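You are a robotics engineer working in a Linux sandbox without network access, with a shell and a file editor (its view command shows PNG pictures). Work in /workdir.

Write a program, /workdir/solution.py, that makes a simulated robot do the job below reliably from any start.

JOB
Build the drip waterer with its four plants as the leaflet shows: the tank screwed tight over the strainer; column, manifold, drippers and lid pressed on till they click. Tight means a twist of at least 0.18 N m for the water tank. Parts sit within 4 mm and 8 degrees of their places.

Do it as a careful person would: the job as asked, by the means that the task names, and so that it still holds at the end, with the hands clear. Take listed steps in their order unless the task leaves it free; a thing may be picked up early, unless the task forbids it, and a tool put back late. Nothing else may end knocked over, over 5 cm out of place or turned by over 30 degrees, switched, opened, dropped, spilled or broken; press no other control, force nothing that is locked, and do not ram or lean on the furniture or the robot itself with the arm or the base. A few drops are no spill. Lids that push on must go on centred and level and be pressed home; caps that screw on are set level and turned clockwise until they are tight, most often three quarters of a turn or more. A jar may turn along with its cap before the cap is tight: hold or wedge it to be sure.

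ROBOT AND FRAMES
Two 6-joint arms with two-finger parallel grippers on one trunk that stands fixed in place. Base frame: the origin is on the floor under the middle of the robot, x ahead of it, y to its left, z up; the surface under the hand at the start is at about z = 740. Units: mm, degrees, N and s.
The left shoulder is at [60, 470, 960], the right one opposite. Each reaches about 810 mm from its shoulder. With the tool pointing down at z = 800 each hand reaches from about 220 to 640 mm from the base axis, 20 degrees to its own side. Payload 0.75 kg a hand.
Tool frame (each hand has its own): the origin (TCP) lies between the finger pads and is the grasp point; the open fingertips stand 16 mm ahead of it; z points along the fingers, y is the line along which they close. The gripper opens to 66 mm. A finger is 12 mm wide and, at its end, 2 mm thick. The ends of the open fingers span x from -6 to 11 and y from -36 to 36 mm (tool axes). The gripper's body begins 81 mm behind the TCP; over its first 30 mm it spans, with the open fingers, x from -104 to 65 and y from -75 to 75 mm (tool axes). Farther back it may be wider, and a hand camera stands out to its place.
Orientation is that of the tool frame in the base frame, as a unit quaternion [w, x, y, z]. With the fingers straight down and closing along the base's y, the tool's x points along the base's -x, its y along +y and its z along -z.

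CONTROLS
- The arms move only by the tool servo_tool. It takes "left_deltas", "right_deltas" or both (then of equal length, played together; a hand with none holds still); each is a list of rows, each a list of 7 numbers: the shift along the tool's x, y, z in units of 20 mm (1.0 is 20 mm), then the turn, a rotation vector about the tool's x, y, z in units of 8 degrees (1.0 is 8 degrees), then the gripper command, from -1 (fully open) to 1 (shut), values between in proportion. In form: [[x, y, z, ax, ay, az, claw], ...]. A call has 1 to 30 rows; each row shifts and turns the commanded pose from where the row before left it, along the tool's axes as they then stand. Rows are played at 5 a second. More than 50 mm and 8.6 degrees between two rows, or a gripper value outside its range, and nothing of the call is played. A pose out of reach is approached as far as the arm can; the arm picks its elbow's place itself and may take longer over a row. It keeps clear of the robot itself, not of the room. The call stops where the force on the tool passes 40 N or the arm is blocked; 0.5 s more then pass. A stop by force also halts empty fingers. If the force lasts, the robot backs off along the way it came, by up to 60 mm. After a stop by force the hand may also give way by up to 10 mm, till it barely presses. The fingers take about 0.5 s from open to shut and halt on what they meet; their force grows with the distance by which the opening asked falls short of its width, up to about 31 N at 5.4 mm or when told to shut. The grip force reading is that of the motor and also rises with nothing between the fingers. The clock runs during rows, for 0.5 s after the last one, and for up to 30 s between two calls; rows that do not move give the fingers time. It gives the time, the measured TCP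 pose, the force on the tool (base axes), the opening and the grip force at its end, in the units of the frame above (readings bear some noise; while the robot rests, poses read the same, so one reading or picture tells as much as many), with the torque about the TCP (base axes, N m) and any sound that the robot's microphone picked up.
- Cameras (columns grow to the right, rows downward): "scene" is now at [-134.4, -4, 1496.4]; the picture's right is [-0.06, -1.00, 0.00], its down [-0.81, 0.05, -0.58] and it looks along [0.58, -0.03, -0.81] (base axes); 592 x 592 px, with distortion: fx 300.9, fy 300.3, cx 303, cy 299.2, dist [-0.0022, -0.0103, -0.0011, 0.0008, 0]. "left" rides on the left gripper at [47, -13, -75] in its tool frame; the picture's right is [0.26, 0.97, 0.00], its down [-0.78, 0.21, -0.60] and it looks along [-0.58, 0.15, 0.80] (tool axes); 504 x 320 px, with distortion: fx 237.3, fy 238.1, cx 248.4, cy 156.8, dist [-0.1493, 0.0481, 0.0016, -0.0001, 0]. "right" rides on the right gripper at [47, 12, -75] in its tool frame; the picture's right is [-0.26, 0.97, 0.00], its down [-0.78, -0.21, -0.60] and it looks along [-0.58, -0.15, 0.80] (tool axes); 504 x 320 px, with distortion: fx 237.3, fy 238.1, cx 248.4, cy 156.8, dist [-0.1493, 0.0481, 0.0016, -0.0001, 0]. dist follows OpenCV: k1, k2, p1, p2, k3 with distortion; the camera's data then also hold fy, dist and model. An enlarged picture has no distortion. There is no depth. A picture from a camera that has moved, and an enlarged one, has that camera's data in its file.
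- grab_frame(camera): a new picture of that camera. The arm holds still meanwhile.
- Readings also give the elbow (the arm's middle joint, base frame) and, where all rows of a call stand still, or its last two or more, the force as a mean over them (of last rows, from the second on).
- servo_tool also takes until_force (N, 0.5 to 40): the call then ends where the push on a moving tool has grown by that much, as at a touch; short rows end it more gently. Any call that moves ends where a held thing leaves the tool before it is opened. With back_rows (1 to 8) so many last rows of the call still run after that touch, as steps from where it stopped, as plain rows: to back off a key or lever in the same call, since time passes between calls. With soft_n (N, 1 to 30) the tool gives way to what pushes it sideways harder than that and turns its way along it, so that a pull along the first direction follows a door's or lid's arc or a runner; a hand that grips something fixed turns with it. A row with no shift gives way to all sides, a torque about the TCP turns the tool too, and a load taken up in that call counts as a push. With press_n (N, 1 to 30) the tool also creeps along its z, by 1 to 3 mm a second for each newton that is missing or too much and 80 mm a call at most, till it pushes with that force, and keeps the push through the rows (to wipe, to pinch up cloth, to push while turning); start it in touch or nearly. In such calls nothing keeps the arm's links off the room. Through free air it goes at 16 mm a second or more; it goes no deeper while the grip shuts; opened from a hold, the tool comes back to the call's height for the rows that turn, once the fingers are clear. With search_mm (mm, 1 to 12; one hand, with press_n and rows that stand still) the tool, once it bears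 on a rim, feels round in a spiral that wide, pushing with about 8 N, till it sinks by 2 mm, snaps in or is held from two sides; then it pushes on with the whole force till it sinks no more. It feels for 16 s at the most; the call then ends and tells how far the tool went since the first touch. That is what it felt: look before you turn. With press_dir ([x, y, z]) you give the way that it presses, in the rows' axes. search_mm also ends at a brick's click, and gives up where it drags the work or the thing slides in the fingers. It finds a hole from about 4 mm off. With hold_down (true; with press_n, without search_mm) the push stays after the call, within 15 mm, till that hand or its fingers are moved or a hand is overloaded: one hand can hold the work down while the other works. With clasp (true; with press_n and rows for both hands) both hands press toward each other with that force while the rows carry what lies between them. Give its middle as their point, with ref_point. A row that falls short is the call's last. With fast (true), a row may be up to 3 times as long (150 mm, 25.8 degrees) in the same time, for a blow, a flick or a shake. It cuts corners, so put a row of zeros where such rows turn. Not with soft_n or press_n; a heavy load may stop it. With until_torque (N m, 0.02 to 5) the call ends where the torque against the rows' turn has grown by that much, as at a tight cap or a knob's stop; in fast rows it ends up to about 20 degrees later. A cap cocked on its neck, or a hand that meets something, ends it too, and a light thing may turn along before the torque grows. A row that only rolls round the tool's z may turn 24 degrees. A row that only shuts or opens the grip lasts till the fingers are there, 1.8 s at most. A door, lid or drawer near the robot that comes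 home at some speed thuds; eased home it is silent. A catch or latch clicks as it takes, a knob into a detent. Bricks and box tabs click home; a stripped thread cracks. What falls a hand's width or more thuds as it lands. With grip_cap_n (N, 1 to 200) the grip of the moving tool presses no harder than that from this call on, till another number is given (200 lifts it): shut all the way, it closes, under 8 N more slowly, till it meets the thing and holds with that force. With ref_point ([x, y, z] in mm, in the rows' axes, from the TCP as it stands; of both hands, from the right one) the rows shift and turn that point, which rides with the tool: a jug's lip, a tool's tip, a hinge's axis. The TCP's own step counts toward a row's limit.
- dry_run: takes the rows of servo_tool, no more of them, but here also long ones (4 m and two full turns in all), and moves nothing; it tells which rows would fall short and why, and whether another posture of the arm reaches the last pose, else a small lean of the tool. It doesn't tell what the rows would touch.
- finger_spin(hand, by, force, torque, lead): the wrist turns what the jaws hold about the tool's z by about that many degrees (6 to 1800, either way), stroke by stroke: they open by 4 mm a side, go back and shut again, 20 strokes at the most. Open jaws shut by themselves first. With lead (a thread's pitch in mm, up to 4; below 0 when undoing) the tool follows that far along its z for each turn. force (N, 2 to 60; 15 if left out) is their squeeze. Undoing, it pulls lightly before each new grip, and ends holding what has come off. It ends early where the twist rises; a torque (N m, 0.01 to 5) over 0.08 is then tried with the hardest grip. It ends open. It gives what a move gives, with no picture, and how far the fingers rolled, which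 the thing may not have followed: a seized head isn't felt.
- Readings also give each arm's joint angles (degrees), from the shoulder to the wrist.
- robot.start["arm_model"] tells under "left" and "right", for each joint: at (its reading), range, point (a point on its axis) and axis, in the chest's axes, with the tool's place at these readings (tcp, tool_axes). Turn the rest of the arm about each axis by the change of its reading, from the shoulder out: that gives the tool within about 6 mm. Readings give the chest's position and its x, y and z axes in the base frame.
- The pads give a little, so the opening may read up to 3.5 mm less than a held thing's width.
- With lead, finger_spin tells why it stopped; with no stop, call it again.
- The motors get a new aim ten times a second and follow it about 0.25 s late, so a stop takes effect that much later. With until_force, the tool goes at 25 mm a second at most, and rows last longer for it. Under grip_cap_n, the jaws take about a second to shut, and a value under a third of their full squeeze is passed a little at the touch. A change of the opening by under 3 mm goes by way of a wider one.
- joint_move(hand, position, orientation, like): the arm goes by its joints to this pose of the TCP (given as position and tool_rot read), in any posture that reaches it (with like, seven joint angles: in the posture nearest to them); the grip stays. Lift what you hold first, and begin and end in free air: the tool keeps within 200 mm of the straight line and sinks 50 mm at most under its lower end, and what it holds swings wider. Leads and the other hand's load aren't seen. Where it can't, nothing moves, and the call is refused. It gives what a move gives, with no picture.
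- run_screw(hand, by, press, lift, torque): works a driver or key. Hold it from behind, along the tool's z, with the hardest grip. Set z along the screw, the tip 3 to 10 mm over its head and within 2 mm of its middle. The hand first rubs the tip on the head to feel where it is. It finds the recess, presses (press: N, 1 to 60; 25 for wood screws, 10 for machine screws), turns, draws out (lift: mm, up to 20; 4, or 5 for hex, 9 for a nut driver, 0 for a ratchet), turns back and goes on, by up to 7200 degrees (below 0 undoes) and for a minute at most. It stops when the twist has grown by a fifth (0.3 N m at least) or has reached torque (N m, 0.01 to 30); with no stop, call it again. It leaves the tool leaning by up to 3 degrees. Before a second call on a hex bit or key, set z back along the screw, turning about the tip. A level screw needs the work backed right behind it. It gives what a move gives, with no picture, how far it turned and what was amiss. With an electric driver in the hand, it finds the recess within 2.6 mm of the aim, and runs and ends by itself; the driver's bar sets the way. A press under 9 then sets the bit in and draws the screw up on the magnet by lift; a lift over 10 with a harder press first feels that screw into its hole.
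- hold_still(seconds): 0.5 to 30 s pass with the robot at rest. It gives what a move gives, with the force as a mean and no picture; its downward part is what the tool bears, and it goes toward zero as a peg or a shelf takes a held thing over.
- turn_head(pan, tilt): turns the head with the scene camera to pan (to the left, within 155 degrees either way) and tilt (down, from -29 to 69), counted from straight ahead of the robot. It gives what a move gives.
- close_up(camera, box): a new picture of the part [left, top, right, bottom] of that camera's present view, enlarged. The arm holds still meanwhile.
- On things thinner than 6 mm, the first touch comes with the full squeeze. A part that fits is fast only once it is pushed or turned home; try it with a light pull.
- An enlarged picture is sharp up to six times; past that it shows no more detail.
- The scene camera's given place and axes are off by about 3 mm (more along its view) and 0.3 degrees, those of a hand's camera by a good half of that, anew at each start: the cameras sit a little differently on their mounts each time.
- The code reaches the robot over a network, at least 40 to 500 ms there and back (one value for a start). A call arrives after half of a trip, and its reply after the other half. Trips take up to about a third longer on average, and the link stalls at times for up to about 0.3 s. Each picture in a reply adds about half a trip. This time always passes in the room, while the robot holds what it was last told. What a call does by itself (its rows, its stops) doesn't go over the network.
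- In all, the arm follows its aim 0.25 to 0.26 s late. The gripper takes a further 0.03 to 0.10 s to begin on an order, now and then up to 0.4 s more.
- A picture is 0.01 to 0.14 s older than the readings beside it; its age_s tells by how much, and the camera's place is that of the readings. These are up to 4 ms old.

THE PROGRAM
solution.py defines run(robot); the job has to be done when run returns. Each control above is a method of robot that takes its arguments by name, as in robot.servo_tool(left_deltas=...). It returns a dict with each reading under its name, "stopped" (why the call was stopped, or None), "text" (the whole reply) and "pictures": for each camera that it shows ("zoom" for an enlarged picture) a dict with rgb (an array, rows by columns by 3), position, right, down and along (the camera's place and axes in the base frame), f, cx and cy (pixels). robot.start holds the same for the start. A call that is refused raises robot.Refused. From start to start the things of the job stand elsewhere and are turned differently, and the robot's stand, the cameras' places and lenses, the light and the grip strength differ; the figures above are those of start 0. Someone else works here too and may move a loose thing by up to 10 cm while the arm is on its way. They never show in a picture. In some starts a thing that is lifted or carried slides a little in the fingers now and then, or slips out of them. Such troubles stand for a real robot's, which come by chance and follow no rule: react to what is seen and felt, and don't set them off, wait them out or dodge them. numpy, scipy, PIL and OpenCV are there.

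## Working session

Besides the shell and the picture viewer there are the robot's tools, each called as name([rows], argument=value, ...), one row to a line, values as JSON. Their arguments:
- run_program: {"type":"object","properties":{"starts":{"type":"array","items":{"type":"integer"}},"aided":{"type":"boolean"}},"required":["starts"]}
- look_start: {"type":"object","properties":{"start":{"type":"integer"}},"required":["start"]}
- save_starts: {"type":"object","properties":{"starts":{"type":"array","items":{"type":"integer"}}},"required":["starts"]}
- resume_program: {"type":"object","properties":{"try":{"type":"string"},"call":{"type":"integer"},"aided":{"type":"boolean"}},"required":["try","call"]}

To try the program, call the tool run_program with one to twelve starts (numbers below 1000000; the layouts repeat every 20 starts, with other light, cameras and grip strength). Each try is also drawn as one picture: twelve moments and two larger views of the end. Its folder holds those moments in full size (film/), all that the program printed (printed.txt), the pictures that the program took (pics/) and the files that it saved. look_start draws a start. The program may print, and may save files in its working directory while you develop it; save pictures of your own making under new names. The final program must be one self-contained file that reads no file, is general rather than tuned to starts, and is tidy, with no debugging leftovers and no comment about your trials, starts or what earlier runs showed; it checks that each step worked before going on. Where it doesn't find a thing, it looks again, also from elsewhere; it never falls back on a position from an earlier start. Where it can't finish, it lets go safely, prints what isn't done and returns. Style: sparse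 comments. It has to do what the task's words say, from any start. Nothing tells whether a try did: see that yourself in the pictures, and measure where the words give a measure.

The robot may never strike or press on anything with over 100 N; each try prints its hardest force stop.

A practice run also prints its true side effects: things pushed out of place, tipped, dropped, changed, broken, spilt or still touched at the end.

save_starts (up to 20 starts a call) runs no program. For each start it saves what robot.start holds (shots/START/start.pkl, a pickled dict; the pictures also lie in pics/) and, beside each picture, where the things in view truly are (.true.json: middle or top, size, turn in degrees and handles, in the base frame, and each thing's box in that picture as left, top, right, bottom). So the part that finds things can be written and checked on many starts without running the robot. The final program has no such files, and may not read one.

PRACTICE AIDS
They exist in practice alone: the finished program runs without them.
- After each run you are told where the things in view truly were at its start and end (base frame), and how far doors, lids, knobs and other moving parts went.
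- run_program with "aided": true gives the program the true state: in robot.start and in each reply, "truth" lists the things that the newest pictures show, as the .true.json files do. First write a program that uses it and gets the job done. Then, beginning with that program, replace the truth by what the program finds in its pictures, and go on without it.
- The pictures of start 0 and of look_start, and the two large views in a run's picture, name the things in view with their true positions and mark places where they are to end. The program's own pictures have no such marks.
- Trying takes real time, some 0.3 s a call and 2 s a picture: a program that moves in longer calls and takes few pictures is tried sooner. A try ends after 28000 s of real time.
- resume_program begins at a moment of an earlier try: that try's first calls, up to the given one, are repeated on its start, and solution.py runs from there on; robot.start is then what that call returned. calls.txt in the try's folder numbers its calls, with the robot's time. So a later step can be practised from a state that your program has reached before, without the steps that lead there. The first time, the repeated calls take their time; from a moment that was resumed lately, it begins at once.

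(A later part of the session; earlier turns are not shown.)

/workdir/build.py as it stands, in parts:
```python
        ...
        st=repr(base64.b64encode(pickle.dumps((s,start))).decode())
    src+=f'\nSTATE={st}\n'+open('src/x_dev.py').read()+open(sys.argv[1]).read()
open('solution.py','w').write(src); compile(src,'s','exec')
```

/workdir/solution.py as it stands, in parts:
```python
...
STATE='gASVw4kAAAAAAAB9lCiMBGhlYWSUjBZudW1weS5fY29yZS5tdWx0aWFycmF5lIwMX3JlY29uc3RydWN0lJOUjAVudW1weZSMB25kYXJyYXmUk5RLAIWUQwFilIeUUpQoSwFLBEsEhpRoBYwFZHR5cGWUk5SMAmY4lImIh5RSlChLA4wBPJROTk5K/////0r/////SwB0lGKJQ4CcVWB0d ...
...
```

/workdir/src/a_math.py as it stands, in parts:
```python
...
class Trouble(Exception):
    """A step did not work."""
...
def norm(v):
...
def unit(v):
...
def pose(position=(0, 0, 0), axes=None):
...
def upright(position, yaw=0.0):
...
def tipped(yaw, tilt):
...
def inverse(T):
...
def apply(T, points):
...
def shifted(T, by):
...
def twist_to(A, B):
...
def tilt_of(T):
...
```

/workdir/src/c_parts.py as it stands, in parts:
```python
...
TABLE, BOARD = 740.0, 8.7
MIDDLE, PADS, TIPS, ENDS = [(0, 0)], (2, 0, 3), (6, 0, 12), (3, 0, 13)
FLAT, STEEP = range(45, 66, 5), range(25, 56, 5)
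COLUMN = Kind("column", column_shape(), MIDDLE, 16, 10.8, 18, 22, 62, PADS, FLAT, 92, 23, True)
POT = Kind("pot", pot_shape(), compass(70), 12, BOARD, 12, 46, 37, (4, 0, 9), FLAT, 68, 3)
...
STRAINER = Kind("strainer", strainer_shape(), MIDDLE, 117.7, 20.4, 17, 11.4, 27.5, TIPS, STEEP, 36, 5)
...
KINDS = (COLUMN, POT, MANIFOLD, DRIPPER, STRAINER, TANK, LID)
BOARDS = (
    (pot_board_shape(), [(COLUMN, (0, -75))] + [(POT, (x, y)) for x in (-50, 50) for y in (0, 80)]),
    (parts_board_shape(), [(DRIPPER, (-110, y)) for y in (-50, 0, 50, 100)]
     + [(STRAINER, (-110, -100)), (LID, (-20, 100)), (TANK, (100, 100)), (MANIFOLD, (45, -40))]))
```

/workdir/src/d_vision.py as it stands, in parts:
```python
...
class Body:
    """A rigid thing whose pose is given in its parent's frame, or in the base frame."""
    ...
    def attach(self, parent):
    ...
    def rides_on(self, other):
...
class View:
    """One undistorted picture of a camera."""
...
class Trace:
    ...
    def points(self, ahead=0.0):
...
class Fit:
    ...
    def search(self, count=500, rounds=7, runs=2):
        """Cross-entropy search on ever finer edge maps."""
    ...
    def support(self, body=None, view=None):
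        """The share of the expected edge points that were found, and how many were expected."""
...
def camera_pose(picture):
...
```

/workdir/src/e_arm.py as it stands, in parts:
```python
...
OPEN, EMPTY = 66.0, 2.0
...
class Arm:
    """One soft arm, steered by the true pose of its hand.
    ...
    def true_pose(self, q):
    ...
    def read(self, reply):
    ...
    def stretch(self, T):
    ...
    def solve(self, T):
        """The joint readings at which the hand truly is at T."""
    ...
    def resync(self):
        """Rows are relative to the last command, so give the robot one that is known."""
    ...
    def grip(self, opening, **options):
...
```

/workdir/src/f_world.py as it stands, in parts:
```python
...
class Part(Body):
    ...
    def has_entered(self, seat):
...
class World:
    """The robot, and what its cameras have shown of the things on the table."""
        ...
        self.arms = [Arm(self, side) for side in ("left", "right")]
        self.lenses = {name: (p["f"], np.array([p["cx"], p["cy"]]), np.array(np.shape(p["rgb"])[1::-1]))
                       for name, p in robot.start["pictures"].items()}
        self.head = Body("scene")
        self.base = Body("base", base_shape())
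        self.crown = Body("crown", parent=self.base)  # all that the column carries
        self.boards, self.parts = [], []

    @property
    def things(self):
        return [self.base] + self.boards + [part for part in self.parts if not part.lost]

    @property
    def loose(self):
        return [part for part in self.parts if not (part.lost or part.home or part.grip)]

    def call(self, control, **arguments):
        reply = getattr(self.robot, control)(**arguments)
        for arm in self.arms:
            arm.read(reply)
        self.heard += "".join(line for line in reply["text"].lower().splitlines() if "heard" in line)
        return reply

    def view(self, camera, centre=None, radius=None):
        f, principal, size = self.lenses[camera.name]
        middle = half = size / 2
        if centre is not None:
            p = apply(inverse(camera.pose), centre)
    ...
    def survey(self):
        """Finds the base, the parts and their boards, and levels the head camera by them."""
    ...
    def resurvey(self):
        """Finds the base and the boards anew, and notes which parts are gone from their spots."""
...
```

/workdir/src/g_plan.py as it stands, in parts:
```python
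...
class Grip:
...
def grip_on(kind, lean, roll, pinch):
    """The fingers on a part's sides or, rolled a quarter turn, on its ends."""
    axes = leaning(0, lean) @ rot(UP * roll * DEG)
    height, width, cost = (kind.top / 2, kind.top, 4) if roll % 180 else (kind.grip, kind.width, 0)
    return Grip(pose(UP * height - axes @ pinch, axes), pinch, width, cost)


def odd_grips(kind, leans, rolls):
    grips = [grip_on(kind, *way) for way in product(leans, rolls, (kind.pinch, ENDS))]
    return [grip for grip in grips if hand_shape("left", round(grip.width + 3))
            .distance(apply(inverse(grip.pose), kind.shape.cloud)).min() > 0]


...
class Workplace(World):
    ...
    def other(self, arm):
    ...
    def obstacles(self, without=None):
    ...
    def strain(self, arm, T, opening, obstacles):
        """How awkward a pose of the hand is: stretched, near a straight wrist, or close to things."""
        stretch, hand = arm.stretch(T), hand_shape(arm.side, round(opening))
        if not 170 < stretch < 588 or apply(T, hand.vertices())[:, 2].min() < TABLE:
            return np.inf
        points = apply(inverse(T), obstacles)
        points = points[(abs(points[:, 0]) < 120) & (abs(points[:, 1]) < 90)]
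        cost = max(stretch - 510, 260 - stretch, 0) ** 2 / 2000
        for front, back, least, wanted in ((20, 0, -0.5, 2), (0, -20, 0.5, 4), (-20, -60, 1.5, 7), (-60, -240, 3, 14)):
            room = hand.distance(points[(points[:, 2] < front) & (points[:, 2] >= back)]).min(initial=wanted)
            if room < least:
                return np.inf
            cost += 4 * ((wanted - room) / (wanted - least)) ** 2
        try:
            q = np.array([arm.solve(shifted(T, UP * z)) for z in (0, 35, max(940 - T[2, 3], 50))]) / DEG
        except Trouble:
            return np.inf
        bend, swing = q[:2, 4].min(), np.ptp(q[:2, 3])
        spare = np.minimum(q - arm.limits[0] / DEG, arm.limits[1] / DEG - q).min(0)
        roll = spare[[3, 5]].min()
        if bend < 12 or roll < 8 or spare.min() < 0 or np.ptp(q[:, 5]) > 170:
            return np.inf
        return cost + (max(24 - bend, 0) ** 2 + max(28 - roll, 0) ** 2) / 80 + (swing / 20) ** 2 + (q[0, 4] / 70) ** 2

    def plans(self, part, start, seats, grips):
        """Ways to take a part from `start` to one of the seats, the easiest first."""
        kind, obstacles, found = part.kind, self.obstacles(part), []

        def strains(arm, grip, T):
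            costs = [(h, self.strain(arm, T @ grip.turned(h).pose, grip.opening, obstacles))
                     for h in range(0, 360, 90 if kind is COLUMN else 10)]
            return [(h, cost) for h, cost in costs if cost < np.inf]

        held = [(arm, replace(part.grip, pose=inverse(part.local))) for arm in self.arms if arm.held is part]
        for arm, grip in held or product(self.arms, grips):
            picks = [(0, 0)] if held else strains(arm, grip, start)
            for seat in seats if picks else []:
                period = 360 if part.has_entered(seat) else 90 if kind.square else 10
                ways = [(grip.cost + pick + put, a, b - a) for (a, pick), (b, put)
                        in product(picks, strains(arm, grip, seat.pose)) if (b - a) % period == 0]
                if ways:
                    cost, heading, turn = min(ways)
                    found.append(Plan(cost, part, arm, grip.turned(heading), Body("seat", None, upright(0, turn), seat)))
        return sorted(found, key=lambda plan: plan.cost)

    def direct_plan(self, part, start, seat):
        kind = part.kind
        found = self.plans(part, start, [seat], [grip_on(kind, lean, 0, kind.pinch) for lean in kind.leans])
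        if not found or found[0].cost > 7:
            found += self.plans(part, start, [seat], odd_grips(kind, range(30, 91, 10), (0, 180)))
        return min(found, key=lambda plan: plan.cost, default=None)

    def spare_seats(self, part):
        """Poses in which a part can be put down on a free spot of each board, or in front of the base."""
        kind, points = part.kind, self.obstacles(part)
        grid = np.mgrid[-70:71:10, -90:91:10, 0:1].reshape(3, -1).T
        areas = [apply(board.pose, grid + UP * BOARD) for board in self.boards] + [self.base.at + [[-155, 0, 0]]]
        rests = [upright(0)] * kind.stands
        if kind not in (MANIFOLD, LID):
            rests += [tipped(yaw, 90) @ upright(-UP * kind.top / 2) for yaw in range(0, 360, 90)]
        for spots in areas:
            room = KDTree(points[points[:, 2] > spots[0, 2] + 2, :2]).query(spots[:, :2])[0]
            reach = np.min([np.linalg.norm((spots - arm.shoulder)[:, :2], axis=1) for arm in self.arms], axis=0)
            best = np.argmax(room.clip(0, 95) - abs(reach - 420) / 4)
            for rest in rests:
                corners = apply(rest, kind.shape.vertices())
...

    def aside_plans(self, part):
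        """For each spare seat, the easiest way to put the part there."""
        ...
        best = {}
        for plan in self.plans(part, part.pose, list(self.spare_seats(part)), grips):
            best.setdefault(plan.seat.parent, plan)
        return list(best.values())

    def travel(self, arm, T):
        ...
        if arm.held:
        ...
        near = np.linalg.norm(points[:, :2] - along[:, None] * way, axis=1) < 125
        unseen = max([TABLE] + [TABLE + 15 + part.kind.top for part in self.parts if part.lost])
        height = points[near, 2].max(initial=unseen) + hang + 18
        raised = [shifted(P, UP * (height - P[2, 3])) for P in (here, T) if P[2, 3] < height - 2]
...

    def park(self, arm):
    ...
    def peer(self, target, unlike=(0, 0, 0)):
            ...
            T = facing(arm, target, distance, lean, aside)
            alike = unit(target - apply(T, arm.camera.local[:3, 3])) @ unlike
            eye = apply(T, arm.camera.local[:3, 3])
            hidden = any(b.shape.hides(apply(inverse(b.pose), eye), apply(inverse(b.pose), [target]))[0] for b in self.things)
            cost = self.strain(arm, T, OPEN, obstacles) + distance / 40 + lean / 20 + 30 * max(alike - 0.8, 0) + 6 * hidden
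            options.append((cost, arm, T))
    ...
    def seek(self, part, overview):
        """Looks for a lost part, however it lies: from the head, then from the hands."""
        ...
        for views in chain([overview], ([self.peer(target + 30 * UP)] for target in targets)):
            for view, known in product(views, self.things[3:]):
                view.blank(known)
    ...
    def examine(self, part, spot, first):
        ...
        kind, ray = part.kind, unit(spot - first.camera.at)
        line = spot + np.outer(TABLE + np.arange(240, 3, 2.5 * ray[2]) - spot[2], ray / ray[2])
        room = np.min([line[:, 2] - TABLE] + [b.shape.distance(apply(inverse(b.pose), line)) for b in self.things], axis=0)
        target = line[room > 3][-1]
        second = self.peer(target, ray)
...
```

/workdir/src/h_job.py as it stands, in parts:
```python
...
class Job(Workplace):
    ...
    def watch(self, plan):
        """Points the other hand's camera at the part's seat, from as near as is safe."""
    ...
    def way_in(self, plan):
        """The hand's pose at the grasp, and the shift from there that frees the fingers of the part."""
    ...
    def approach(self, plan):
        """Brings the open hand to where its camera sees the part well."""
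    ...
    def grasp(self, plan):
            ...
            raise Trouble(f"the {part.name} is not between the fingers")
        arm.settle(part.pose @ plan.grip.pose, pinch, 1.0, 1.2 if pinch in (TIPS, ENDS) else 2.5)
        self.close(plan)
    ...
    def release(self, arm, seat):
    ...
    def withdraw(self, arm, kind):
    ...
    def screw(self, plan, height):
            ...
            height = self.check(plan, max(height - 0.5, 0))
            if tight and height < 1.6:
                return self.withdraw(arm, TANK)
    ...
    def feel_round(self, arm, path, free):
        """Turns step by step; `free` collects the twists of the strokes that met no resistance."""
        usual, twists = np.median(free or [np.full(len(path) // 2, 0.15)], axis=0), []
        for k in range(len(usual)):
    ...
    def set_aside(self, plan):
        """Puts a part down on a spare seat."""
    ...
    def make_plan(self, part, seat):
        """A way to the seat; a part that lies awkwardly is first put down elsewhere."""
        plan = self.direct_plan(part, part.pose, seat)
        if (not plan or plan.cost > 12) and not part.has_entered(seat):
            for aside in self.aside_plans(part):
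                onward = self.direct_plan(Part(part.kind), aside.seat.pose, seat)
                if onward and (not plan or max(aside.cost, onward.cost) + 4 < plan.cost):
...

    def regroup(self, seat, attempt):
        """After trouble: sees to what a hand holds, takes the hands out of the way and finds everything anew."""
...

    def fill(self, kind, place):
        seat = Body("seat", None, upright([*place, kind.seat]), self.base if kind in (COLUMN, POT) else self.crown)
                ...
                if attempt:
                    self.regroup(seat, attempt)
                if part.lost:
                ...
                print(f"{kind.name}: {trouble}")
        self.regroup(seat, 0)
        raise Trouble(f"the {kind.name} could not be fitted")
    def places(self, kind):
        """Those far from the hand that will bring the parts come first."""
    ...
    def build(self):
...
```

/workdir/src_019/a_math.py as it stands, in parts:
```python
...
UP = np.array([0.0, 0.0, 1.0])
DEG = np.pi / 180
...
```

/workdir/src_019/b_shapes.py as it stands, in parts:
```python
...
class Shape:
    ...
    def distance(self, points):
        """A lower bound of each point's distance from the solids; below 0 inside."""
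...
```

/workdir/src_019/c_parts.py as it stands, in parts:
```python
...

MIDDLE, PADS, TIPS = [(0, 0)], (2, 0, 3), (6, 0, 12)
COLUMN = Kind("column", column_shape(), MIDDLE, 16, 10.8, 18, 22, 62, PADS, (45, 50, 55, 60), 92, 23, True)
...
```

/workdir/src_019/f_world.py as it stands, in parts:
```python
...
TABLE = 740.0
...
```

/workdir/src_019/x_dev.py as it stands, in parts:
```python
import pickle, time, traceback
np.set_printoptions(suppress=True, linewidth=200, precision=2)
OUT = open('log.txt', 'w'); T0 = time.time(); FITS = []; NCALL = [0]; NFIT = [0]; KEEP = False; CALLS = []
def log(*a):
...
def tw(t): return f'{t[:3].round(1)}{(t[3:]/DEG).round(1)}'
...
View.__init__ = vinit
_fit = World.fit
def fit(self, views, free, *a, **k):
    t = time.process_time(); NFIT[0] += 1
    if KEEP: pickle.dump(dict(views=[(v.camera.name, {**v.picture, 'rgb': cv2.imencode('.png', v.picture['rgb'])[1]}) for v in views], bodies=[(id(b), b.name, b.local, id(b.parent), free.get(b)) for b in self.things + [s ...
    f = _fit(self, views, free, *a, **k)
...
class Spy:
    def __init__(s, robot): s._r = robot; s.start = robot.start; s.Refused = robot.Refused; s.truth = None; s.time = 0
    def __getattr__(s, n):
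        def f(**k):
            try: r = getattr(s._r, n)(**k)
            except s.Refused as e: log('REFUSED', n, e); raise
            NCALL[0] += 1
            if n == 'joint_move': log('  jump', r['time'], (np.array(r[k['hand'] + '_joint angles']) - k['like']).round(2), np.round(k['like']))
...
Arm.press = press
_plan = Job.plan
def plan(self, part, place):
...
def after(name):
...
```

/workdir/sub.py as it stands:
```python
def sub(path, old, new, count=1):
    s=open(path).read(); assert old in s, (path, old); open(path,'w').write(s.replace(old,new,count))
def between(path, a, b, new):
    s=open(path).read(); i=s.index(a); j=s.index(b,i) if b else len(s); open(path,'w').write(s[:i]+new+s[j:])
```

```bash
cd /workdir && python - <<'E'
from sub import *
G='src/g_plan.py'; H='src/h_job.py'; W='src/f_world.py'
sub(W,'''    @property
    def things(self):
        return [self.base] + self.boards + [part for part in self.parts if not part.lost]

    @property
    def loose(self):
        return [part for part in self.parts if not (part.lost or part.home or part.grip)]
''','''    @property
    def known(self):
        return [part for part in self.parts if not part.lost]

    @property
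    def loose(self):
        return [part for part in self.known if not (part.home or part.grip)]

    @property
    def things(self):
        return [self.base] + self.boards + self.known
''')
sub(G,'self.things[3:]','self.known',2)
sub(G,'''    height, width, cost = (kind.top / 2, kind.top, 4) if roll % 180 else (kind.grip, kind.width, 0)
    return Grip(pose(UP * height - axes @ pinch, axes), pinch, width, cost)''','''    height, width, cost = (kind.top / 2, kind.top, 4) if roll % 180 else (kind.grip, kind.width, 0)
    return Grip(pose(UP * height - axes @ pinch, axes), pinch, width, cost + (pinch is ENDS))''')
sub(G,'''    grips = [grip_on(kind, *way) for way in product(leans, rolls, (kind.pinch, ENDS))]''','''    pinches = (TIPS, ENDS) if kind.pinch is TIPS else (kind.pinch,)
    grips = [grip_on(kind, *way) for way in product(leans, rolls, pinches)]''')
sub(G,'''    def plans(self, part, start, seats, grips):
        """Ways to take a part from `start` to one of the seats, the easiest first."""''','''    def plans(self, part, seats, grips, start=None):
        """Ways to take a part to one of the seats, from where it is or from `start`; the easiest first."""''')
sub(G,'if arm.held is part]','if arm.held is part and not start]')
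sub(G,'strains(arm, grip, start)','strains(arm, grip, (start or part).pose)')
between(G,'    def direct_plan','    def spare_seats','''    def direct_plan(self, part, seat, start=None):
        kind = part.kind
        found = self.plans(part, [seat], [grip_on(kind, lean, 0, kind.pinch) for lean in kind.leans], start)
        if not found or found[0].cost > 7:
            found += self.plans(part, [seat], odd_grips(kind, range(30, 91, 10), (0, 180)), start)
        return min(found, key=lambda plan: plan.cost, default=None)

''')
sub(G,'self.plans(part, part.pose, list(','self.plans(part, list(')
sub(G,'return list(best.values())','return sorted(best.values(), key=lambda plan: plan.cost + tilt_of(plan.seat.pose) / 20)')
sub(G,'''        unseen = max([TABLE] + [TABLE + 15 + part.kind.top for part in self.parts if part.lost])
        height = points[near, 2].max(initial=unseen) + hang + 18''','''        unseen = max(part.kind.top * part.lost for part in self.parts)
        height = points[near, 2].max(initial=TABLE) + unseen + hang + 18''')
sub(G,'''            alike = unit(target - apply(T, arm.camera.local[:3, 3])) @ unlike
            eye = apply(T, arm.camera.local[:3, 3])
''','''            eye = apply(T, arm.camera.local[:3, 3])
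            alike = unit(target - eye) @ unlike
''')
sub(G,'np.arange(240, 3, 2.5 * ray[2])','np.arange(240, 0, 2.5 * ray[2])')
sub(G,'line[room > 3][-1]','line[np.argmax(room < 6)]')
sub(H,'self.direct_plan(part, part.pose, seat)','self.direct_plan(part, seat)',2)
sub(H,'self.direct_plan(Part(part.kind), aside.seat.pose, seat)','self.direct_plan(part, seat, aside.seat)')
sub(H,'height < 1.6','height < 2')
sub(H,'len(path) // 2, 0.15','len(path) // 2, 0.25')
between(H,'    def regroup','    def fill','''    def stand_back(self, seat, keep):
        """Takes the hands out of the way; one that still carries its part may `keep` it."""
        for arm in self.arms:
            part = arm.held
            if part and arm.gap < EMPTY:
                part.attach(None)
                arm.held, part.grip, part.lost = None, None, True
            elif part and (self.clicked or part.has_entered(seat)):
                self.release(arm, seat)
                self.withdraw(arm, part.kind)
            elif part and not keep:
                for plan in self.aside_plans(part)[:1]:
                    self.set_aside(plan)
        for arm in self.arms:
            if not arm.held:
                self.park(arm)
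                arm.resync()

    def regroup(self, seat, keep):
        """Finds everything anew after a step has gone wrong."""
        self.stand_back(seat, keep)
        views = self.resurvey()
        for part in self.parts:
            if part.lost and not any(arm.held for arm in self.arms):
                self.seek(part, views)
                self.stand_back(seat, keep)

''')
sub(H,'self.regroup(seat, attempt)','self.regroup(seat, keep=attempt % 3 > 0)')
sub(H,'self.regroup(seat, 0)','self.stand_back(seat, keep=False)')

D='src/x_dev.py'
between(D,'_plan = Job.plan',None,'''def show(job, p):
    o = []
    for T in (p.part.pose @ p.grip.pose, p.seat.pose @ p.grip.pose):
        try: q = (p.arm.solve(T) / DEG).round()
        except Trouble: q = None
        o.append(f'{T[:3,3].round()} head {np.arctan2(T[1,2],T[0,2])/DEG:.0f} lean {np.arccos(np.clip(-T[2,2],-1,1))/DEG:.0f} q {q} cost {job.strain(p.arm,T,p.grip.opening,job.obstacles(p.part)):.1f}')
    return f'{p.part.name} {p.arm.side} w{p.grip.width} c{p.cost:.1f} ' + ' -> '.join(o)
def wrap(cls, name, before=None, after=None):
    f = getattr(cls, name)
    def g(self, *a, **k):
        if before: before(self, *a, **k)
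        t = time.process_time(); r = f(self, *a, **k)
        if after: after(self, r, time.process_time() - t, *a, **k)
        return r
    setattr(cls, name, g)
def desc(p): return f'{p.name} mid {apply(p.pose, UP * p.kind.top / 2).round(1)} tilt {tilt_of(p.pose):.0f} dir {np.arctan2(p.pose[1,2],p.pose[0,2])/DEG:.0f}'
wrap(Job, 'make_plan', after=lambda s, p, t, *a: log('PLAN', show(s, p), f'{t:.1f}s wall {time.time()-T0:.0f}'))
wrap(Job, 'set_aside', before=lambda s, p: log('ASIDE', show(s, p)))
wrap(Job, 'examine', after=lambda s, r, t, part, spot, v: log('EXAMINE', r, v.camera.name, spot.round(), desc(part), f'{t:.1f}s'))
wrap(Job, 'seek', after=lambda s, r, t, part, v: log('SEEK', 'LOST' if part.lost else 'found', desc(part), f'{t:.1f}s', [(x['name'].split()[-1], x['centre']) for x in s.robot.truth or [] if part.name in x['name'].replace('potted', 'pot')]))
wrap(Job, 'feel_round', after=lambda s, r, t, arm, path, free: log('FEEL', r, np.array(TW[-8:])))
for _n in ('align', 'lower', 'inspect', 'grasp'):
    wrap(Job, _n, after=lambda s, r, t, plan, *a, n=_n, **k: log(n.upper(), plan.part.name, tw(plan.offset), 'inhand', tw(twist_to(inverse(plan.grip.pose), plan.part.local)) if plan.arm.held else '', 'crown', tw(twist_to(np.eye(4), s.crown.local)), 't', s.robot.time))
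def state(job):
    def rel(p):
        m = next((b for b in [job.crown, job.base] + [a.hand for a in job.arms] if p.rides_on(b)), None)
        return (None, p.pose) if m is None else (m.name, inverse(m.pose) @ p.pose)
    return dict(head=job.head.local, base=job.base.local, crown=job.crown.local, boards=[b.local for b in job.boards], heard=job.heard,
                parts=[(p.name, *rel(p), p.lost, p.astray, p.home, p.grip and vars(p.grip)) for p in job.parts],
                arms=[{k: getattr(a, k) for k in ('zero', 'points', 'axes', 'tool', 'shoulder', 'wrist', 'errors', 'doubt', 'command', 'trim', 'trim_doubt', 'opening')} | {'cam': a.camera.local} for a in job.arms], lenses=job.lenses)
def checkpoint(job, name):
    job.call('hold_still', seconds=.5)
    pickle.dump(state(job) | dict(name=name), open(f'state_{NCALL[0]}.pkl', 'wb')); log('CHECKPOINT', name)
def restore(job, s):
    job.head.local, job.base.local, job.lenses, job.crown.local = s['head'], s['base'], s['lenses'], s.get('crown', np.eye(4))
    job.boards = [Body('board', sh, T) for (sh, _), T in zip(BOARDS, s['boards'])]
    for a, d in zip(job.arms, s['arms']):
        a.camera.local = d['cam']; a.__dict__.update(d); a.read(job.robot.start)
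    for row in s['parts']:
        if len(row) == 4: row = (row[0], 'crown' if row[2] == 'base' and row[0] not in ('pot', 'column') else row[2], row[1], False, False, row[3] is not None, None)
        name, parent, T, *flags, grip = row
        p = Part([k for k in KINDS if k.name == name][0], T); p.lost, p.astray, p.home = flags; job.parts.append(p)
        p.parent = {None: None, 'base': job.base, 'crown': job.crown, **{a.hand.name: a.hand for a in job.arms}}[parent]
        for a in job.arms:
            if p.parent is a.hand: a.held = p; p.grip = Grip(**grip) if grip else Grip(inverse(T), p.kind.pinch, p.kind.width, 0)
DROPS = {}; RNG = [None]; RESUMED = [None]
def arm_drop(job, arm):
    p = arm.held
    if not getattr(p, 'dropped', False) and RNG[0].random() < DROPS.get(p.name, 0):
        job.robot.drop = [arm.side + '_deltas', int(RNG[0].integers(*DROPS.get('rows', (8, 42))))]; log('WILLDROP', p.name, job.robot.drop)
    p.dropped = True
wrap(Job, 'lift', before=arm_drop)
def no_drop(job, *a): job.robot.drop = None
wrap(Job, 'lower', before=no_drop); wrap(Job, 'release', before=no_drop)
wrap(Job, 'fill', before=lambda s, kind, place: checkpoint(s, kind.name))
wrap(Job, 'regroup', before=lambda s, *a, **k: checkpoint(s, 'trouble'))
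_install = Job.install
def install(self, part, seat):
    if RESUMED[0]:
        self.heard = RESUMED[0].get('heard', ''); RESUMED[0] = None; raise Trouble('resumed')
    return _install(self, part, seat)
Job.install = install
import builtins
def print(*a, **k):
    if 'file' not in k: builtins.print(f'[{NCALL[0]}] TROUBLE', *a, file=OUT, flush=True)
    if 'file' in k or not DROPS or 'Stopped' in str(a): builtins.print(*a, **k)
_places = Job.places
Job.places = lambda s, kind: [pl for pl in _places(s, kind) if not any(p.home and p.kind is kind and norm((p.at - apply(s.base.pose, [*pl, 0]))[:2]) < 10 for p in s.parts)]
def main(job):
    try: job.build()
    except Trouble as e: print('Stopped', e)
def run(robot):
    spy = Spy(robot); RNG[0] = np.random.default_rng(int(abs(np.sum(robot.start['left_joint angles']) + np.sum(robot.start['right_force'])) * 100) + DROPS.get('seed', 0))
    try:
        if STATE:
            import base64
            s, st = pickle.loads(base64.b64decode(STATE)); spy.start = st; job = Job(spy); spy.start = robot.start; restore(job, s); NCALL[0] = s['n']
            job.prepare = lambda: None
            if s.get('name') == 'trouble' or any(a.held for a in job.arms): RESUMED[0] = s
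        else: job = Job(spy)
        main(job)
    except BaseException:
        log(traceback.format_exc()); builtins.print(traceback.format_exc()[-150:])
    log(f'END wall {time.time()-T0:.0f} cpu {time.process_time():.0f} t {spy.time}'); pickle.dump(CALLS, open('calls.pkl', 'wb'))
''')
sub(D,"KEEP = False; CALLS = []","KEEP = True; CALLS = []; TW = []")
sub(D,"    return r\nArm.press = press","    TW.append(self.torque[2])\n    return r\nArm.press = press")
sub(D,"s.truth = None; s.time = 0","s.truth = None; s.time = 0; s.drop = None")
sub(D,'''            try: r = getattr(s._r, n)(**k)
            except s.Refused as e: log('REFUSED', n, e); raise
''','''            faked = False
            if s.drop and s.drop[0] in k:
                rows, at = k[s.drop[0]], s.drop[1]; s.drop[1] -= len(rows)
                if at < len(rows):
                    at = min(at, 24); k[s.drop[0]] = rows[:at] + [r[:6] + [-1.0] for r in (rows + [[0.0] * 7] * 2)[at:at + 2]] + [[0.0] * 6 + [-1.0]] + [[0.0] * 6 + [1.0]] * 3; faked = True; s.drop = None
            try: r = getattr(s._r, n)(**k)
            except s.Refused as e: log('REFUSED', n, e); raise
            if faked: r = dict(r, stopped='dropped on purpose')
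''')
sub(D,"for b in self.things + [self.head] + [x for arm in self.arms for x in (arm.hand, arm.camera)]]","for b in family(self.things + list(free) + [v.camera for v in views] + [arm.hand for arm in self.arms])]")
sub(D,"_fit = World.fit","""def family(bs):
    out = []
    for b in bs:
        while b and b not in out: out.append(b); b = b.parent
    return out
_fit = World.fit""")
sub(D,"t = time.process_time(); NFIT[0] += 1\n    if KEEP:","""t = time.process_time(); NFIT[0] += 1; caller = sys._getframe(1).f_code.co_name
    if caller == 'confirm':
        f = _fit(self, views, free, *a, **k); log('  confirm', f.free[0].name, '%.2f/%d' % f.support(), tw(f.root @ f.x)); NFIT[0] -= 1; return f
    if KEEP:""")
sub(D,"import pickle, time, traceback","import pickle, time, traceback, sys")
E
cat > t6.py <<'E'
# offline test of survey + planner with run 006 pictures
from lib import *
log,pics=pickle.load(open(f'runs/006_start{sys.argv[1]}/log.pkl','rb'))
class Rb: pass
r=Rb(); r.start=pickle.load(open(f'shots/{sys.argv[1]}/start.pkl','rb'))
j=Job(r); j.head.local=camera_pose(pics[1]['pic']); j.overview=lambda:[View(j.head,p['pic']) for p in pics[1:4]]; j.turn_head=lambda *a:0
def put(a,q): a.q=q; a.hand.local=a.true_pose(a.q)
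for a in j.arms: put(a,a.solve(a.parked))
t=time.time(); j.survey(); print('survey',time.time()-t,len(j.loose))
PATH=[]
def follow(a,path,free=True): PATH[:]=path; put(a,path[-1])
Arm.follow=follow
def show(p,start=None):
    if not p: return 'NONE'
    o=[]
    for T in ((start or p.part).pose @ p.grip.pose, p.seat.pose @ p.grip.pose):
        o.append(f'h {np.arctan2(T[1,2],T[0,2])/DEG:.0f} l {np.arccos(np.clip(-T[2,2],-1,1))/DEG:.0f} s {p.arm.stretch(T):.0f} c {j.strain(p.arm,T,p.grip.opening,j.obstacles(p.part)):.1f} {(p.arm.solve(T)[[1,3,4,5]]/DEG).round().astype(int)} |')
    return f'{p.arm.side[0]} w{p.grip.width:.0f} '+' '.join(o)
def sequence(each):
  for kind in KINDS:
    for place in j.places(kind):
      part=min([p for p in j.parts if p.kind is kind and not p.home],key=lambda p:min(norm(p.at-a.shoulder) for a in j.arms))
      seat=Body('seat',None,upright([*place,kind.seat]),j.base)
      each(part,seat)
      part.parent,part.local,part.home=seat,np.eye(4),True
def normal(part,seat):
    t=time.time(); p=j.direct_plan(part,seat); t=time.time()-t
    j.approach(p); hov=(p.arm.hand.at-j.way_in(p)[0][:3,3]); j.watch(p); w=norm(j.other(p.arm).camera.at-seat.at)
    print(part.name,show(p),'hover',round(norm(hov[:2])),round(hov[2]),'watch',round(w),round(t,1))
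if len(sys.argv)<3: sequence(normal)
E
python t6.py 0; python t6.py 8 | head -3
```

```text
survey 8.586284637451172 13
column l w22 h 2 l 65 s 408 c 0.5 [  40 -114   46  146] | h -90 l 65 s 557 c 1.7 [  62   80   50 -108] | hover 50 64 watch 275 0.3
pot l w46 h -80 l 65 s 401 c 1.1 [  43   78   68 -149] | h -20 l 65 s 575 c 2.4 [ 69 -83  35 101] | hover 50 65 watch 328 1.3
pot l w46 h -80 l 60 s 396 c 0.7 [  40   85   58 -144] | h -70 l 60 s 574 c 2.4 [ 67  73  32 -90] | hover 48 65 watch 288 1.5
pot l w46 h -50 l 45 s 428 c 0.3 [  37   78   33 -114] | h -80 l 45 s 505 c 0.3 [ 48  61  29 -86] | hover 39 65 watch 268 2.1
pot l w46 h 10 l 45 s 441 c 0.3 [ 39 -78  28 108] | h -70 l 45 s 501 c 0.3 [ 47  62  28 -86] | hover 39 65 watch 268 2.2
manifold r w30 h -24 l 45 s 411 c 0.4 [ 35 -80  33 119] | h 60 l 45 s 518 c 0.2 [ 41  34  26 -45] | hover 39 38 watch 280 3.0
dripper r w14 h 100 l 50 s 381 c 1.0 [  34   52   66 -146] | h 50 l 50 s 551 c 1.0 [ 49  25  23 -31] | hover 42 42 watch 301 3.6
dripper r w14 h 80 l 50 s 317 c 0.7 [  27   78   51 -148] | h 40 l 50 s 549 c 0.9 [ 49 -22  22  28] | hover 42 42 watch 322 3.8
dripper r w14 h -20 l 35 s 328 c 0.4 [ 22 -65  35 122] | h 40 l 35 s 497 c 0.2 [34  1 30 -1] | hover 32 42 watch 301 4.5
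dripper r w14 h -10 l 35 s 344 c 0.4 [ 24 -66  33 117] | h 50 l 35 s 495 c 0.2 [34  2 30 -3] | hover 32 42 watch 301 4.3
strainer r w11 h 60 l 45 s 292 c 0.5 [  22   79   44 -145] | h 50 l 45 s 514 c 0.2 [ 38  14  22 -18] | hover 39 42 watch 300 4.0
tank r w53 h 0 l 45 s 481 c 0.3 [ 44 -67  25  90] | h 40 l 45 s 520 c 0.2 [37 -9 25 12] | hover 39 64 watch 311 1.6
lid r w17 h 80 l 50 s 409 c 0.5 [  39   81   45 -133] | h 40 l 50 s 513 c 0.1 [ 32 -11  23  14] | hover 42 41 watch 298 2.9
survey 8.915284633636475 13
column l w22 h -3 l 60 s 376 c 0.5 [  35 -117   41  148] | h -90 l 60 s 559 c 1.7 [  60   72   49 -101] | hover 48 64 watch 275 0.3
pot l w46 h -90 l 65 s 414 c 1.2 [  44   68   74 -148] | h -20 l 65 s 574 c 2.3 [ 68 -84  36 102] | hover 50 65 watch 328 1.3
```

```bash
cd /workdir && python - <<'E'
import re,numpy as np,glob
for f in sorted(glob.glob('/workdir/runs/019_start*/log.txt')):
    q=[np.array(m[1].split(),float) for l in open(f) if (m:=re.search(r' mv l.* q \[(.*?)\] F',l))]
    print(f[-14:],np.max(q,0)[1],np.min(q,0)[2], [re.sub(r'.*\] head','',l).split("']")[0] for l in open(f) if 'PLAN pot' in l][:2])
E
cat > t12.py <<'E'
import sys; sys.argv=['','0','x']
exec(open('t6.py').read())
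print(j.arms[0].limits/DEG)
col=j.parts[0]; col.parent,col.local,col.home=j.base,upright(UP*16),True
ob=j.obstacles()
for place in j.places(POT)[:2]:
  seat=j.base.pose@upright([*place,12]); print(seat[:3,3])
  for arm in j.arms:
    for lean in range(45,76,5):
        c=[(j.strain(arm,T,60,ob),h,T) for h in range(-180,180,10) for T in [upright(seat[:3,3],h)@grip_on(POT,lean,0,POT.pinch).pose]]
        c=sorted([x for x in c if x[0]<99],key=lambda x:x[0])
        print(arm.side,lean,[(round(x[0],1),x[1],round(arm.stretch(x[2])),(arm.solve(x[2])[1:3]/DEG).round(1).tolist()) for x in c[:3]])
E
python t12.py | sed 's/np.float64//g'
```

```text
start2/log.txt 67.0 45.0 [' -20 lean 60 str 582 cost 4.1', ' -70 lean 60 str 574 cost 2.8']
start3/log.txt 67.0 44.0 [' -20 lean 60 str 579 cost 3.9', ' -70 lean 60 str 574 cost 2.8']
start4/log.txt 66.0 47.0 [' -20 lean 60 str 581 cost 4.0', ' -70 lean 60 str 576 cost 2.9']
start5/log.txt 66.0 45.0 [' -20 lean 60 str 574 cost 3.6', ' -70 lean 60 str 568 cost 2.4']
start6/log.txt 66.0 46.0 [' -20 lean 60 str 584 cost 4.2', ' -70 lean 60 str 576 cost 2.9']
start7/log.txt 63.0 52.0 [' -20 lean 60 str 581 cost 4.0', ' -70 lean 60 str 576 cost 2.8']
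survey 8.009448528289795 13
[[-173.25 -102.96    1.98 -173.25 -103.95 -173.25]
 [ 173.25   69.3   176.22  173.25  124.74  173.25]]
[526.32 -84.07 752.  ]
left 45 []
left 50 []
left 55 [((3.2), -20, 586, [68.9, 40.7])]
left 60 [((2.7), -20, 580, [68.3, 45.1])]
left 65 [((2.4), -20, 575, [68.5, 48.1])]
left 70 [((8.6), -30, 553, [65.0, 59.2])]
left 75 []
right 45 [((0.3), 10, 485, [44.9, 84.8]), ((0.3), 0, 503, [47.6, 79.0]), ((0.6), -10, 524, [51.2, 71.6])]
right 50 [((0.3), 10, 476, [45.1, 87.6]), ((0.4), 0, 496, [48.0, 81.5]), ((0.5), 60, 463, [43.2, 91.7])]
right 55 [((0.3), 10, 469, [45.8, 89.9]), ((0.3), 60, 454, [43.8, 94.2]), ((0.4), 20, 453, [43.7, 94.6])]
right 60 [((0.3), 20, 446, [44.8, 96.5]), ((0.3), 60, 447, [44.9, 96.2]), ((0.3), 10, 463, [46.9, 91.6])]
right 65 [((0.4), 10, 459, [48.4, 92.8]), ((0.5), 0, 483, [51.5, 85.6]), ((0.7), -10, 511, [55.5, 76.3])]
right 70 [((0.5), 10, 457, [50.3, 93.4]), ((1.4), 0, 482, [53.3, 86.0]), ((1.8), -10, 511, [57.4, 76.4])]
right 75 [((1.1), 10, 457, [52.5, 93.5]), ((3.5), 0, 482, [55.5, 85.8]), ((3.6), 20, 437, [50.4, 99.0])]
[596.17 -13.92 752.  ]
left 45 []
left 50 []
left 55 [((2.8), -70, 581, [67.1, 44.5])]
left 60 [((2.4), -70, 574, [66.6, 48.6])]
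left 65 [((4.3), -70, 569, [66.9, 51.4])]
left 70 []
left 75 []
right 45 [((3.0), 70, 583, [65.2, 42.7])]
right 50 [((2.3), 70, 574, [63.6, 48.7])]
right 55 [((1.8), 70, 566, [62.9, 53.1]), ((3.4), 80, 586, [69.0, 40.5])]
right 60 [((1.6), 70, 559, [62.9, 56.4]), ((3.0), 80, 581, [68.8, 44.0])]
right 65 [((3.5), 70, 555, [63.5, 58.6])]
right 70 []
right 75 []
```

```bash
cd /workdir && python - <<'E'
from sub import *
G='src/g_plan.py'
sub(G,'range(0, 360, 90 if kind is COLUMN else 10)','range(0, 360, {COLUMN: 90, POT: 5}.get(kind, 10))')
sub(G,'90 if kind.square else 10','90 if kind.square else 5')
sub(G,'''        return cost + (max(24 - bend, 0) ** 2 + max(28 - roll, 0) ** 2) / 80 + (swing / 20) ** 2 + (q[0, 4] / 70) ** 2''','''        cost += (max(24 - bend, 0) ** 2 + max(28 - roll, 0) ** 2) / 80 + max(4 - spare[1], 0) ** 2 / 5
        return cost + (swing / 20) ** 2 + (q[0, 4] / 70) ** 2''')
E
cat > t13.py <<'E'
import sys; N=int(sys.argv[2]); ONLY=sys.argv[3].split(','); sys.argv=['',sys.argv[1],'x']
exec(open('t6.py').read())
rng=np.random.default_rng(1)
def rest(part,T):
    lo=apply(T,part.shape.cloud)
    for z in np.arange(120,-1,-.5):
        P=lo+UP*(TABLE+z-lo[:,2].min())
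        if min(b.shape.distance(apply(inverse(b.pose),P)).min() for b in j.things if b is not part)<0.3: break
    return shifted(T,UP*(TABLE+z-lo[:,2].min())),z
def each(part,seat):
    if part.name not in ONLY: return
    k=part.kind; T0=part.local
    for i in range(N if len(k.places)>1 else 3*N):
        z=99
        while z>13:
            tilt={POT:82,STRAINER:rng.choice([73,105])}.get(k,90); yaw=rng.uniform(-180,180)
            T,z=rest(part,shifted(tipped(yaw,tilt)@upright(-UP*k.top/2),T0[:3,3]+np.r_[rng.normal(0,45,2),0]))
        part.local=T; t=time.time(); p=j.direct_plan(part,seat); msg=f'c{p.cost:.0f} '+show(p) if p else 'NO DIRECT'
        if not p or p.cost>12:
            a=j.aside_plans(part); msg=msg[:9]+' ASIDE '+(f'c{a[0].cost:.0f} '+show(a[0]).split('|')[0]+' onward '+str([o and round(o.cost) for o in [j.direct_plan(part,seat,a[0].seat)]]) if a else 'NONE')
        print(k.name,apply(T,UP*k.grip).round(),round(yaw),msg,round(time.time()-t),flush=True)
    part.local=T0
sequence(each)
E
(timeout 560 python t13.py 0 3 column,pot,tank > a.txt &  timeout 560 python t13.py 0 3 dripper,strainer > b.txt; wait); cat a.txt b.txt | sed 's/  */ /g; s/\. / /g'
```

```text
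survey 9.67539668083191 13
column [531 140 759.] 162 c7 l w22 h -18 l 30 s 479 c 5.4 [ 44 -28 23 -136] | h -90 l 60 s 561 c 1.8 [ 61 72 49 -101] | 0
column [493 115 750.] -166 NO DIRECT ASIDE NONE 0
column [522 132 759.] -158 c6 l w22 h 22 l 45 s 515 c 3.0 [ 54 -58 53 -70] | h -90 l 45 s 578 c 2.9 [ 61 46 52 -76] | 0
column [490 173 759.] -86 NO DIRECT ASIDE NONE 0
column [520 149 759.] 130 NO DIRECT ASIDE NONE 0
column [576 132 759.] 50 NO DIRECT ASIDE NONE 0
column [534 155 759.] -6 NO DIRECT ASIDE NONE 0
column [547 158 759.] -157 NO DIRECT ASIDE NONE 0
column [444 180 759.] -28 c8 l w22 h 152 l 20 s 552 c 6.0 [56 3 84 7] | h -90 l 70 s 555 c 1.6 [ 63 88 53 -114] | 0
pot [472 380 772.] 132 c3 l w46 h -33 l 18 s 360 c 0.2 [ 24 19 22 122] | h -25 l 65 s 565 c 2.8 [ 66 -90 30 106] | 2
pot [518 352 772.] 95 c3 l w46 h -47 l 22 s 408 c 0.2 [31 31 28 73] | h -25 l 65 s 565 c 2.8 [ 66 -90 30 106] | 1
pot [450 367 772.] -45 c4 l w46 h 97 l 22 s 443 c 0.8 [ 36 -22 61 -3] | h -25 l 65 s 565 c 2.8 [ 66 -90 30 106] | 1
pot [511 380 772.] -49 c6 l w46 h 116 l 18 s 504 c 1.1 [ 44 -14 70 -24] | h -65 l 65 s 560 c 4.6 [ 65 95 27 -109] | 1
pot [466 289 772.] -67 c4 l w46 h 69 l 32 s 468 c 0.8 [ 41 -35 64 -1] | h -70 l 60 s 574 c 2.7 [ 67 73 32 -90] | 1
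pot [472 233 772.] 105 c3 l w46 h -64 l 22 s 409 c 0.2 [ 31 31 29 100] | h -70 l 60 s 574 c 2.7 [ 67 73 32 -90] | 1
pot [535 351 772.] 150 c1 l w46 h -47 l 29 s 406 c 0.3 [ 32 47 25 120] | h -25 l 55 s 482 c 0.3 [ 48 -96 28 118] | 3
pot [649 347 771.] -4 NO DIRECT ASIDE c0 l w46 h -27 l 25 s 521 c 0.3 [48 13 36 -4] onward [2] 10
pot [606 331 772.] 2 c3 l w46 h -94 l 30 s 559 c 2.2 [ 57 32 70 -11] | h -15 l 80 s 493 c 0.7 [ 59 -117 58 145] | 1
pot [597 218 772.] 9 c3 l w46 h -87 l 30 s 556 c 1.8 [56 33 60 4] | h -10 l 80 s 480 c 1.5 [ 57 -123 57 150] | 1
pot [541 255 772.] 84 c0 l w46 h -58 l 29 s 447 c 0.2 [38 40 30 61] | h -25 l 60 s 459 c 0.3 [ 46 -129 26 144] | 2
pot [528 274 772.] -97 c1 l w46 h 32 l 29 s 459 c 0.4 [ 39 -41 43 -26] | h -20 l 65 s 461 c 0.3 [ 49 -126 35 146] | 2
tank [ 648 -206 776.] 45 NO DIRECT ASIDE c1 r w53 h 4 l 41 s 524 c 0.3 [ 52 -44 24 12] onward [3] 3
tank [ 615 -180 776.] -69 c1 r w53 h 64 l 38 s 532 c 0.8 [53 45 38 50] | h 70 l 65 s 496 c 0.3 [ 39 92 31 -109] | 1
tank [ 600 -228 776.] 176 c0 r w53 h 12 l 31 s 488 c 0.2 [ 44 -20 22 -130] | h 70 l 60 s 504 c 0.3 [ 39 77 30 -94] | 1
tank [ 604 -189 776.] 51 NO DIRECT ASIDE c0 r w53 h 34 l 31 s 509 c 0.1 [ 47 10 25 -36] onward [3] 3
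tank [ 516 -166 778.] -174 c1 r w53 h 26 l 27 s 456 c 0.2 [ 38 -11 22 -139] | h 70 l 65 s 496 c 0.3 [ 39 92 31 -109] | 1
tank [ 550 -183 776.] -77 c1 r w53 h 67 l 32 s 487 c 0.3 [44 40 34 65] | h 70 l 65 s 496 c 0.3 [ 39 92 31 -109] | 1
tank [ 600 -238 776.] 146 c1 r w53 h 2 l 32 s 490 c 0.2 [ 45 -31 26 -89] | h 70 l 65 s 496 c 0.3 [ 39 92 31 -109] | 1
tank [ 593 -162 776.] 180 c1 r w53 h 30 l 36 s 497 c 0.8 [ 47 0 17 -144] | h 70 l 60 s 504 c 0.3 [ 39 77 30 -94] | 1
tank [ 601 -263 776.] 110 c1 r w53 h -34 l 32 s 526 c 0.7 [ 51 -38 50 -52] | h 70 l 65 s 496 c 0.3 [ 39 92 31 -109] | 1
survey 9.335872173309326 13
dripper [ 466 -496 747.] -5 c3 r w14 h 175 l 20 s 485 c 1.0 [44 1 71 1] | h 80 l 70 s 567 c 2.4 [ 60 82 49 -102] | 1
dripper [ 366 -390 755.] -86 c1 r w14 h 82 l 41 s 298 c 0.5 [29 66 46 12] | h 50 l 50 s 551 c 1.0 [ 49 25 23 -31] | 0
dripper [ 450 -437 756.] 50 c3 r w14 h -116 l 36 s 474 c 1.2 [ 45 -26 75 -15] | h 30 l 55 s 539 c 1.4 [ 48 -43 16 49] | 0
dripper [ 312 -336 747.] -28 c2 r w14 h 152 l 20 s 336 c 1.2 [26 20 46 29] | h 30 l 70 s 520 c 0.6 [ 49 -113 26 124] | 1
dripper [ 375 -388 756.] 16 NO DIRECT ASIDE c1 r w14 h 16 l 0 s 329 c 0.3 [21 0 34 -1] onward [3] 8
dripper [ 439 -309 756.] 95 c6 r w14 h -99 l 36 s 494 c 4.6 [ 48 -25 79 -50] | h 30 l 55 s 545 c 0.9 [ 49 -53 25 65] | 0
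dripper [ 476 -335 756.] 31 c1 r w14 h -149 l 10 s 480 c 0.8 [ 41 -2 62 -11] | h 70 l 80 s 442 c 0.6 [ 42 122 54 -146] | 4
dripper [ 433 -169 749.] -49 c4 r w14 h 148 l 31 s 527 c 3.6 [ 53 28 76 -112] | h 80 l 60 s 479 c 0.5 [40 82 46 66] | 2
dripper [ 343 -267 752.] 150 c1 r w14 h -20 l 46 s 299 c 0.5 [ 32 -83 46 -8] | h 20 l 45 s 475 c 0.2 [ 33 -47 24 63] | 1
dripper [ 352 -228 756.] 84 c1 r w14 h -60 l 45 s 440 c 1.0 [ 43 -40 70 10] | h 20 l 55 s 464 c 0.3 [ 35 -80 32 103] | 1
dripper [ 337 -230 747.] -97 NO DIRECT ASIDE c5 r w42 h -7 l 10 s 350 c 0.5 [ 26 -17 29 -111] onward [3] 4
dripper [ 441 -225 756.] 45 c3 r w14 h -45 l 10 s 450 c 0.7 [ 37 -13 48 1] | h 10 l 90 s 466 c 1.0 [ 50 -118 69 146] | 1
strainer [ 328 -387 747.] -174 c5 r w11 h -10 l 36 s 182 c 3.8 [ 22 -132 35 -19] | h 10 l 70 s 500 c 0.4 [ 45 -97 44 120] | 1
strainer [ 362 -403 750.] -77 c2 r w11 h 73 l 40 s 275 c 0.5 [27 75 42 -7] | h 10 l 70 s 500 c 0.4 [ 45 -97 44 120] | 1
strainer [ 412 -460 756.] 146 NO DIRECT ASIDE c4 r w11 h 44 l 52 s 267 c 3.3 [ 31 104 49 -97] onward [1] 2
strainer [ 414 -484 753.] 110 c1 r w11 h -45 l 20 s 304 c 0.4 [ 22 -48 22 -53] | h 20 l 55 s 505 c 0.3 [ 40 -68 28 85] | 1
strainer [ 424 -497 753.] -8 c1 r w11 h 172 l 18 s 436 c 0.8 [36 1 62 3] | h 20 l 55 s 505 c 0.3 [ 40 -68 28 85] | 1
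strainer [ 498 -464 751.] 130 c2 r w11 h -34 l 36 s 346 c 1.1 [ 30 -88 25 144] | h 0 l 70 s 527 c 1.2 [ 50 -86 54 -66] | 2
strainer [ 385 -433 756.] -76 NO DIRECT ASIDE c7 r w36 h 69 l 18 s 303 c 1.5 [ 19 37 29 -48] onward [1] 4
strainer [ 360 -434 756.] 167 c1 r w11 h -54 l 46 s 268 c 0.5 [ 29 -77 47 -59] | h 30 l 70 s 464 c 0.3 [ 39 -133 26 144] | 3
strainer [ 364 -435 751.] 63 c4 r w11 h -95 l 27 s 342 c 0.7 [ 27 -32 48 -15] | h 0 l 80 s 524 c 2.3 [ 53 -99 60 124] | 1
```

```bash
cd /workdir && python - <<'E'
from sub import *
G='src/g_plan.py'
sub(G,'''    pinches = (TIPS, ENDS) if kind.pinch is TIPS else (kind.pinch,)
''','''    """Grips for a part that has fallen; a thin one is also taken by the very fingertips."""
    pinches = [kind.pinch] + [(3, 0, min(20 - kind.width / 2, 13))] * (kind.width < 25)
''')
sub(G,'cost + (pinch is ENDS)','cost + (pinch != kind.pinch)')
sub('src/c_parts.py','MIDDLE, PADS, TIPS, ENDS = [(0, 0)], (2, 0, 3), (6, 0, 12), (3, 0, 13)','MIDDLE, PADS, TIPS = [(0, 0)], (2, 0, 3), (6, 0, 12)')
sub('src/h_job.py','1.2 if pinch in (TIPS, ENDS) else 2.5','1.2 if pinch[2] > 10 else 2.5')
E
timeout 560 python t13.py 0 8 column | sed 's/  */ /g; s/\. / /g' | cut -c1-130
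```

```text
survey 7.298513889312744 13
column [531 140 759.] 162 c3 l w22 h -18 l 30 s 479 c 0.2 [ 44 -26 24 43] | h -90 l 60 s 556 c 1.6 [60 73 49 78] | 1
column [493 115 750.] -166 c3 l w22 h 14 l 20 s 519 c 0.5 [ 50 -23 49 -106] | h -90 l 70 s 552 c 1.5 [ 62 88 53 -115] | 0
column [522 132 759.] -158 c6 l w22 h 22 l 45 s 515 c 3.0 [ 54 -58 53 -70] | h -90 l 45 s 578 c 2.9 [ 61 46 52 -76] | 0
column [490 173 759.] -86 NO DIRECT ASIDE NONE 0
column [520 149 759.] 130 c12 l w22 h -50 l 10 s 523 c 7.5 [ 48 4 50 162] | h -90 l 80 s 553 c 3.1 [ 66 100 59 -125] | 0
column [576 132 759.] 50 NO DIRECT ASIDE NONE 0
column [534 155 759.] -6 NO DIRECT ASIDE NONE 0
column [547 158 759.] -157 NO DIRECT ASIDE NONE 0
column [444 180 759.] -28 c5 l w22 h 152 l 20 s 555 c 2.5 [56 3 85 7] | h -90 l 70 s 552 c 1.5 [ 62 88 53 -115] | 0
column [507 130 750.] 16 NO DIRECT ASIDE NONE 0
column [569 211 759.] 95 NO DIRECT ASIDE NONE 0
column [614 133 759.] 31 NO DIRECT ASIDE NONE 0
column [553 140 759.] -107 NO DIRECT ASIDE NONE 0
column [560 144 759.] 9 NO DIRECT ASIDE NONE 0
column [518 137 759.] -35 NO DIRECT ASIDE NONE 0
column [493 192 759.] 84 NO DIRECT ASIDE NONE 0
column [440 229 759.] -174 c6 l w22 h 6 l 25 s 386 c 4.0 [ 32 -46 25 -94] | h -90 l 65 s 557 c 1.7 [ 62 80 50 -108] | 0
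column [518 233 759.] 180 NO DIRECT ASIDE NONE 0
column [530 138 759.] 110 c3 l w22 h -70 l 30 s 495 c 0.3 [ 46 36 34 -68] | h -90 l 60 s 556 c 1.6 [60 73 49 78] | 0
column [549 118 750.] -8 NO DIRECT ASIDE NONE 0
column [612 158 759.] 130 c3 l w22 h -50 l 30 s 540 c 0.7 [ 54 21 35 -39] | h -90 l 60 s 556 c 1.6 [60 73 49 78] | 0
column [486 188 759.] 63 c9 l w22 h -117 l 10 s 508 c 4.9 [46 12 57 85] | h -90 l 80 s 553 c 3.1 [ 66 100 59 -125] | 0
column [492 132 759.] -163 c4 l w22 h 17 l 45 s 483 c 1.2 [ 49 -64 47 -65] | h -90 l 45 s 578 c 2.9 [ 61 46 52 -76] | 0
column [452 226 759.] -172 c3 l w22 h 8 l 35 s 381 c 0.7 [ 34 -72 28 -64] | h -90 l 55 s 565 c 2.0 [ 60 63 49 -92] | 0
```

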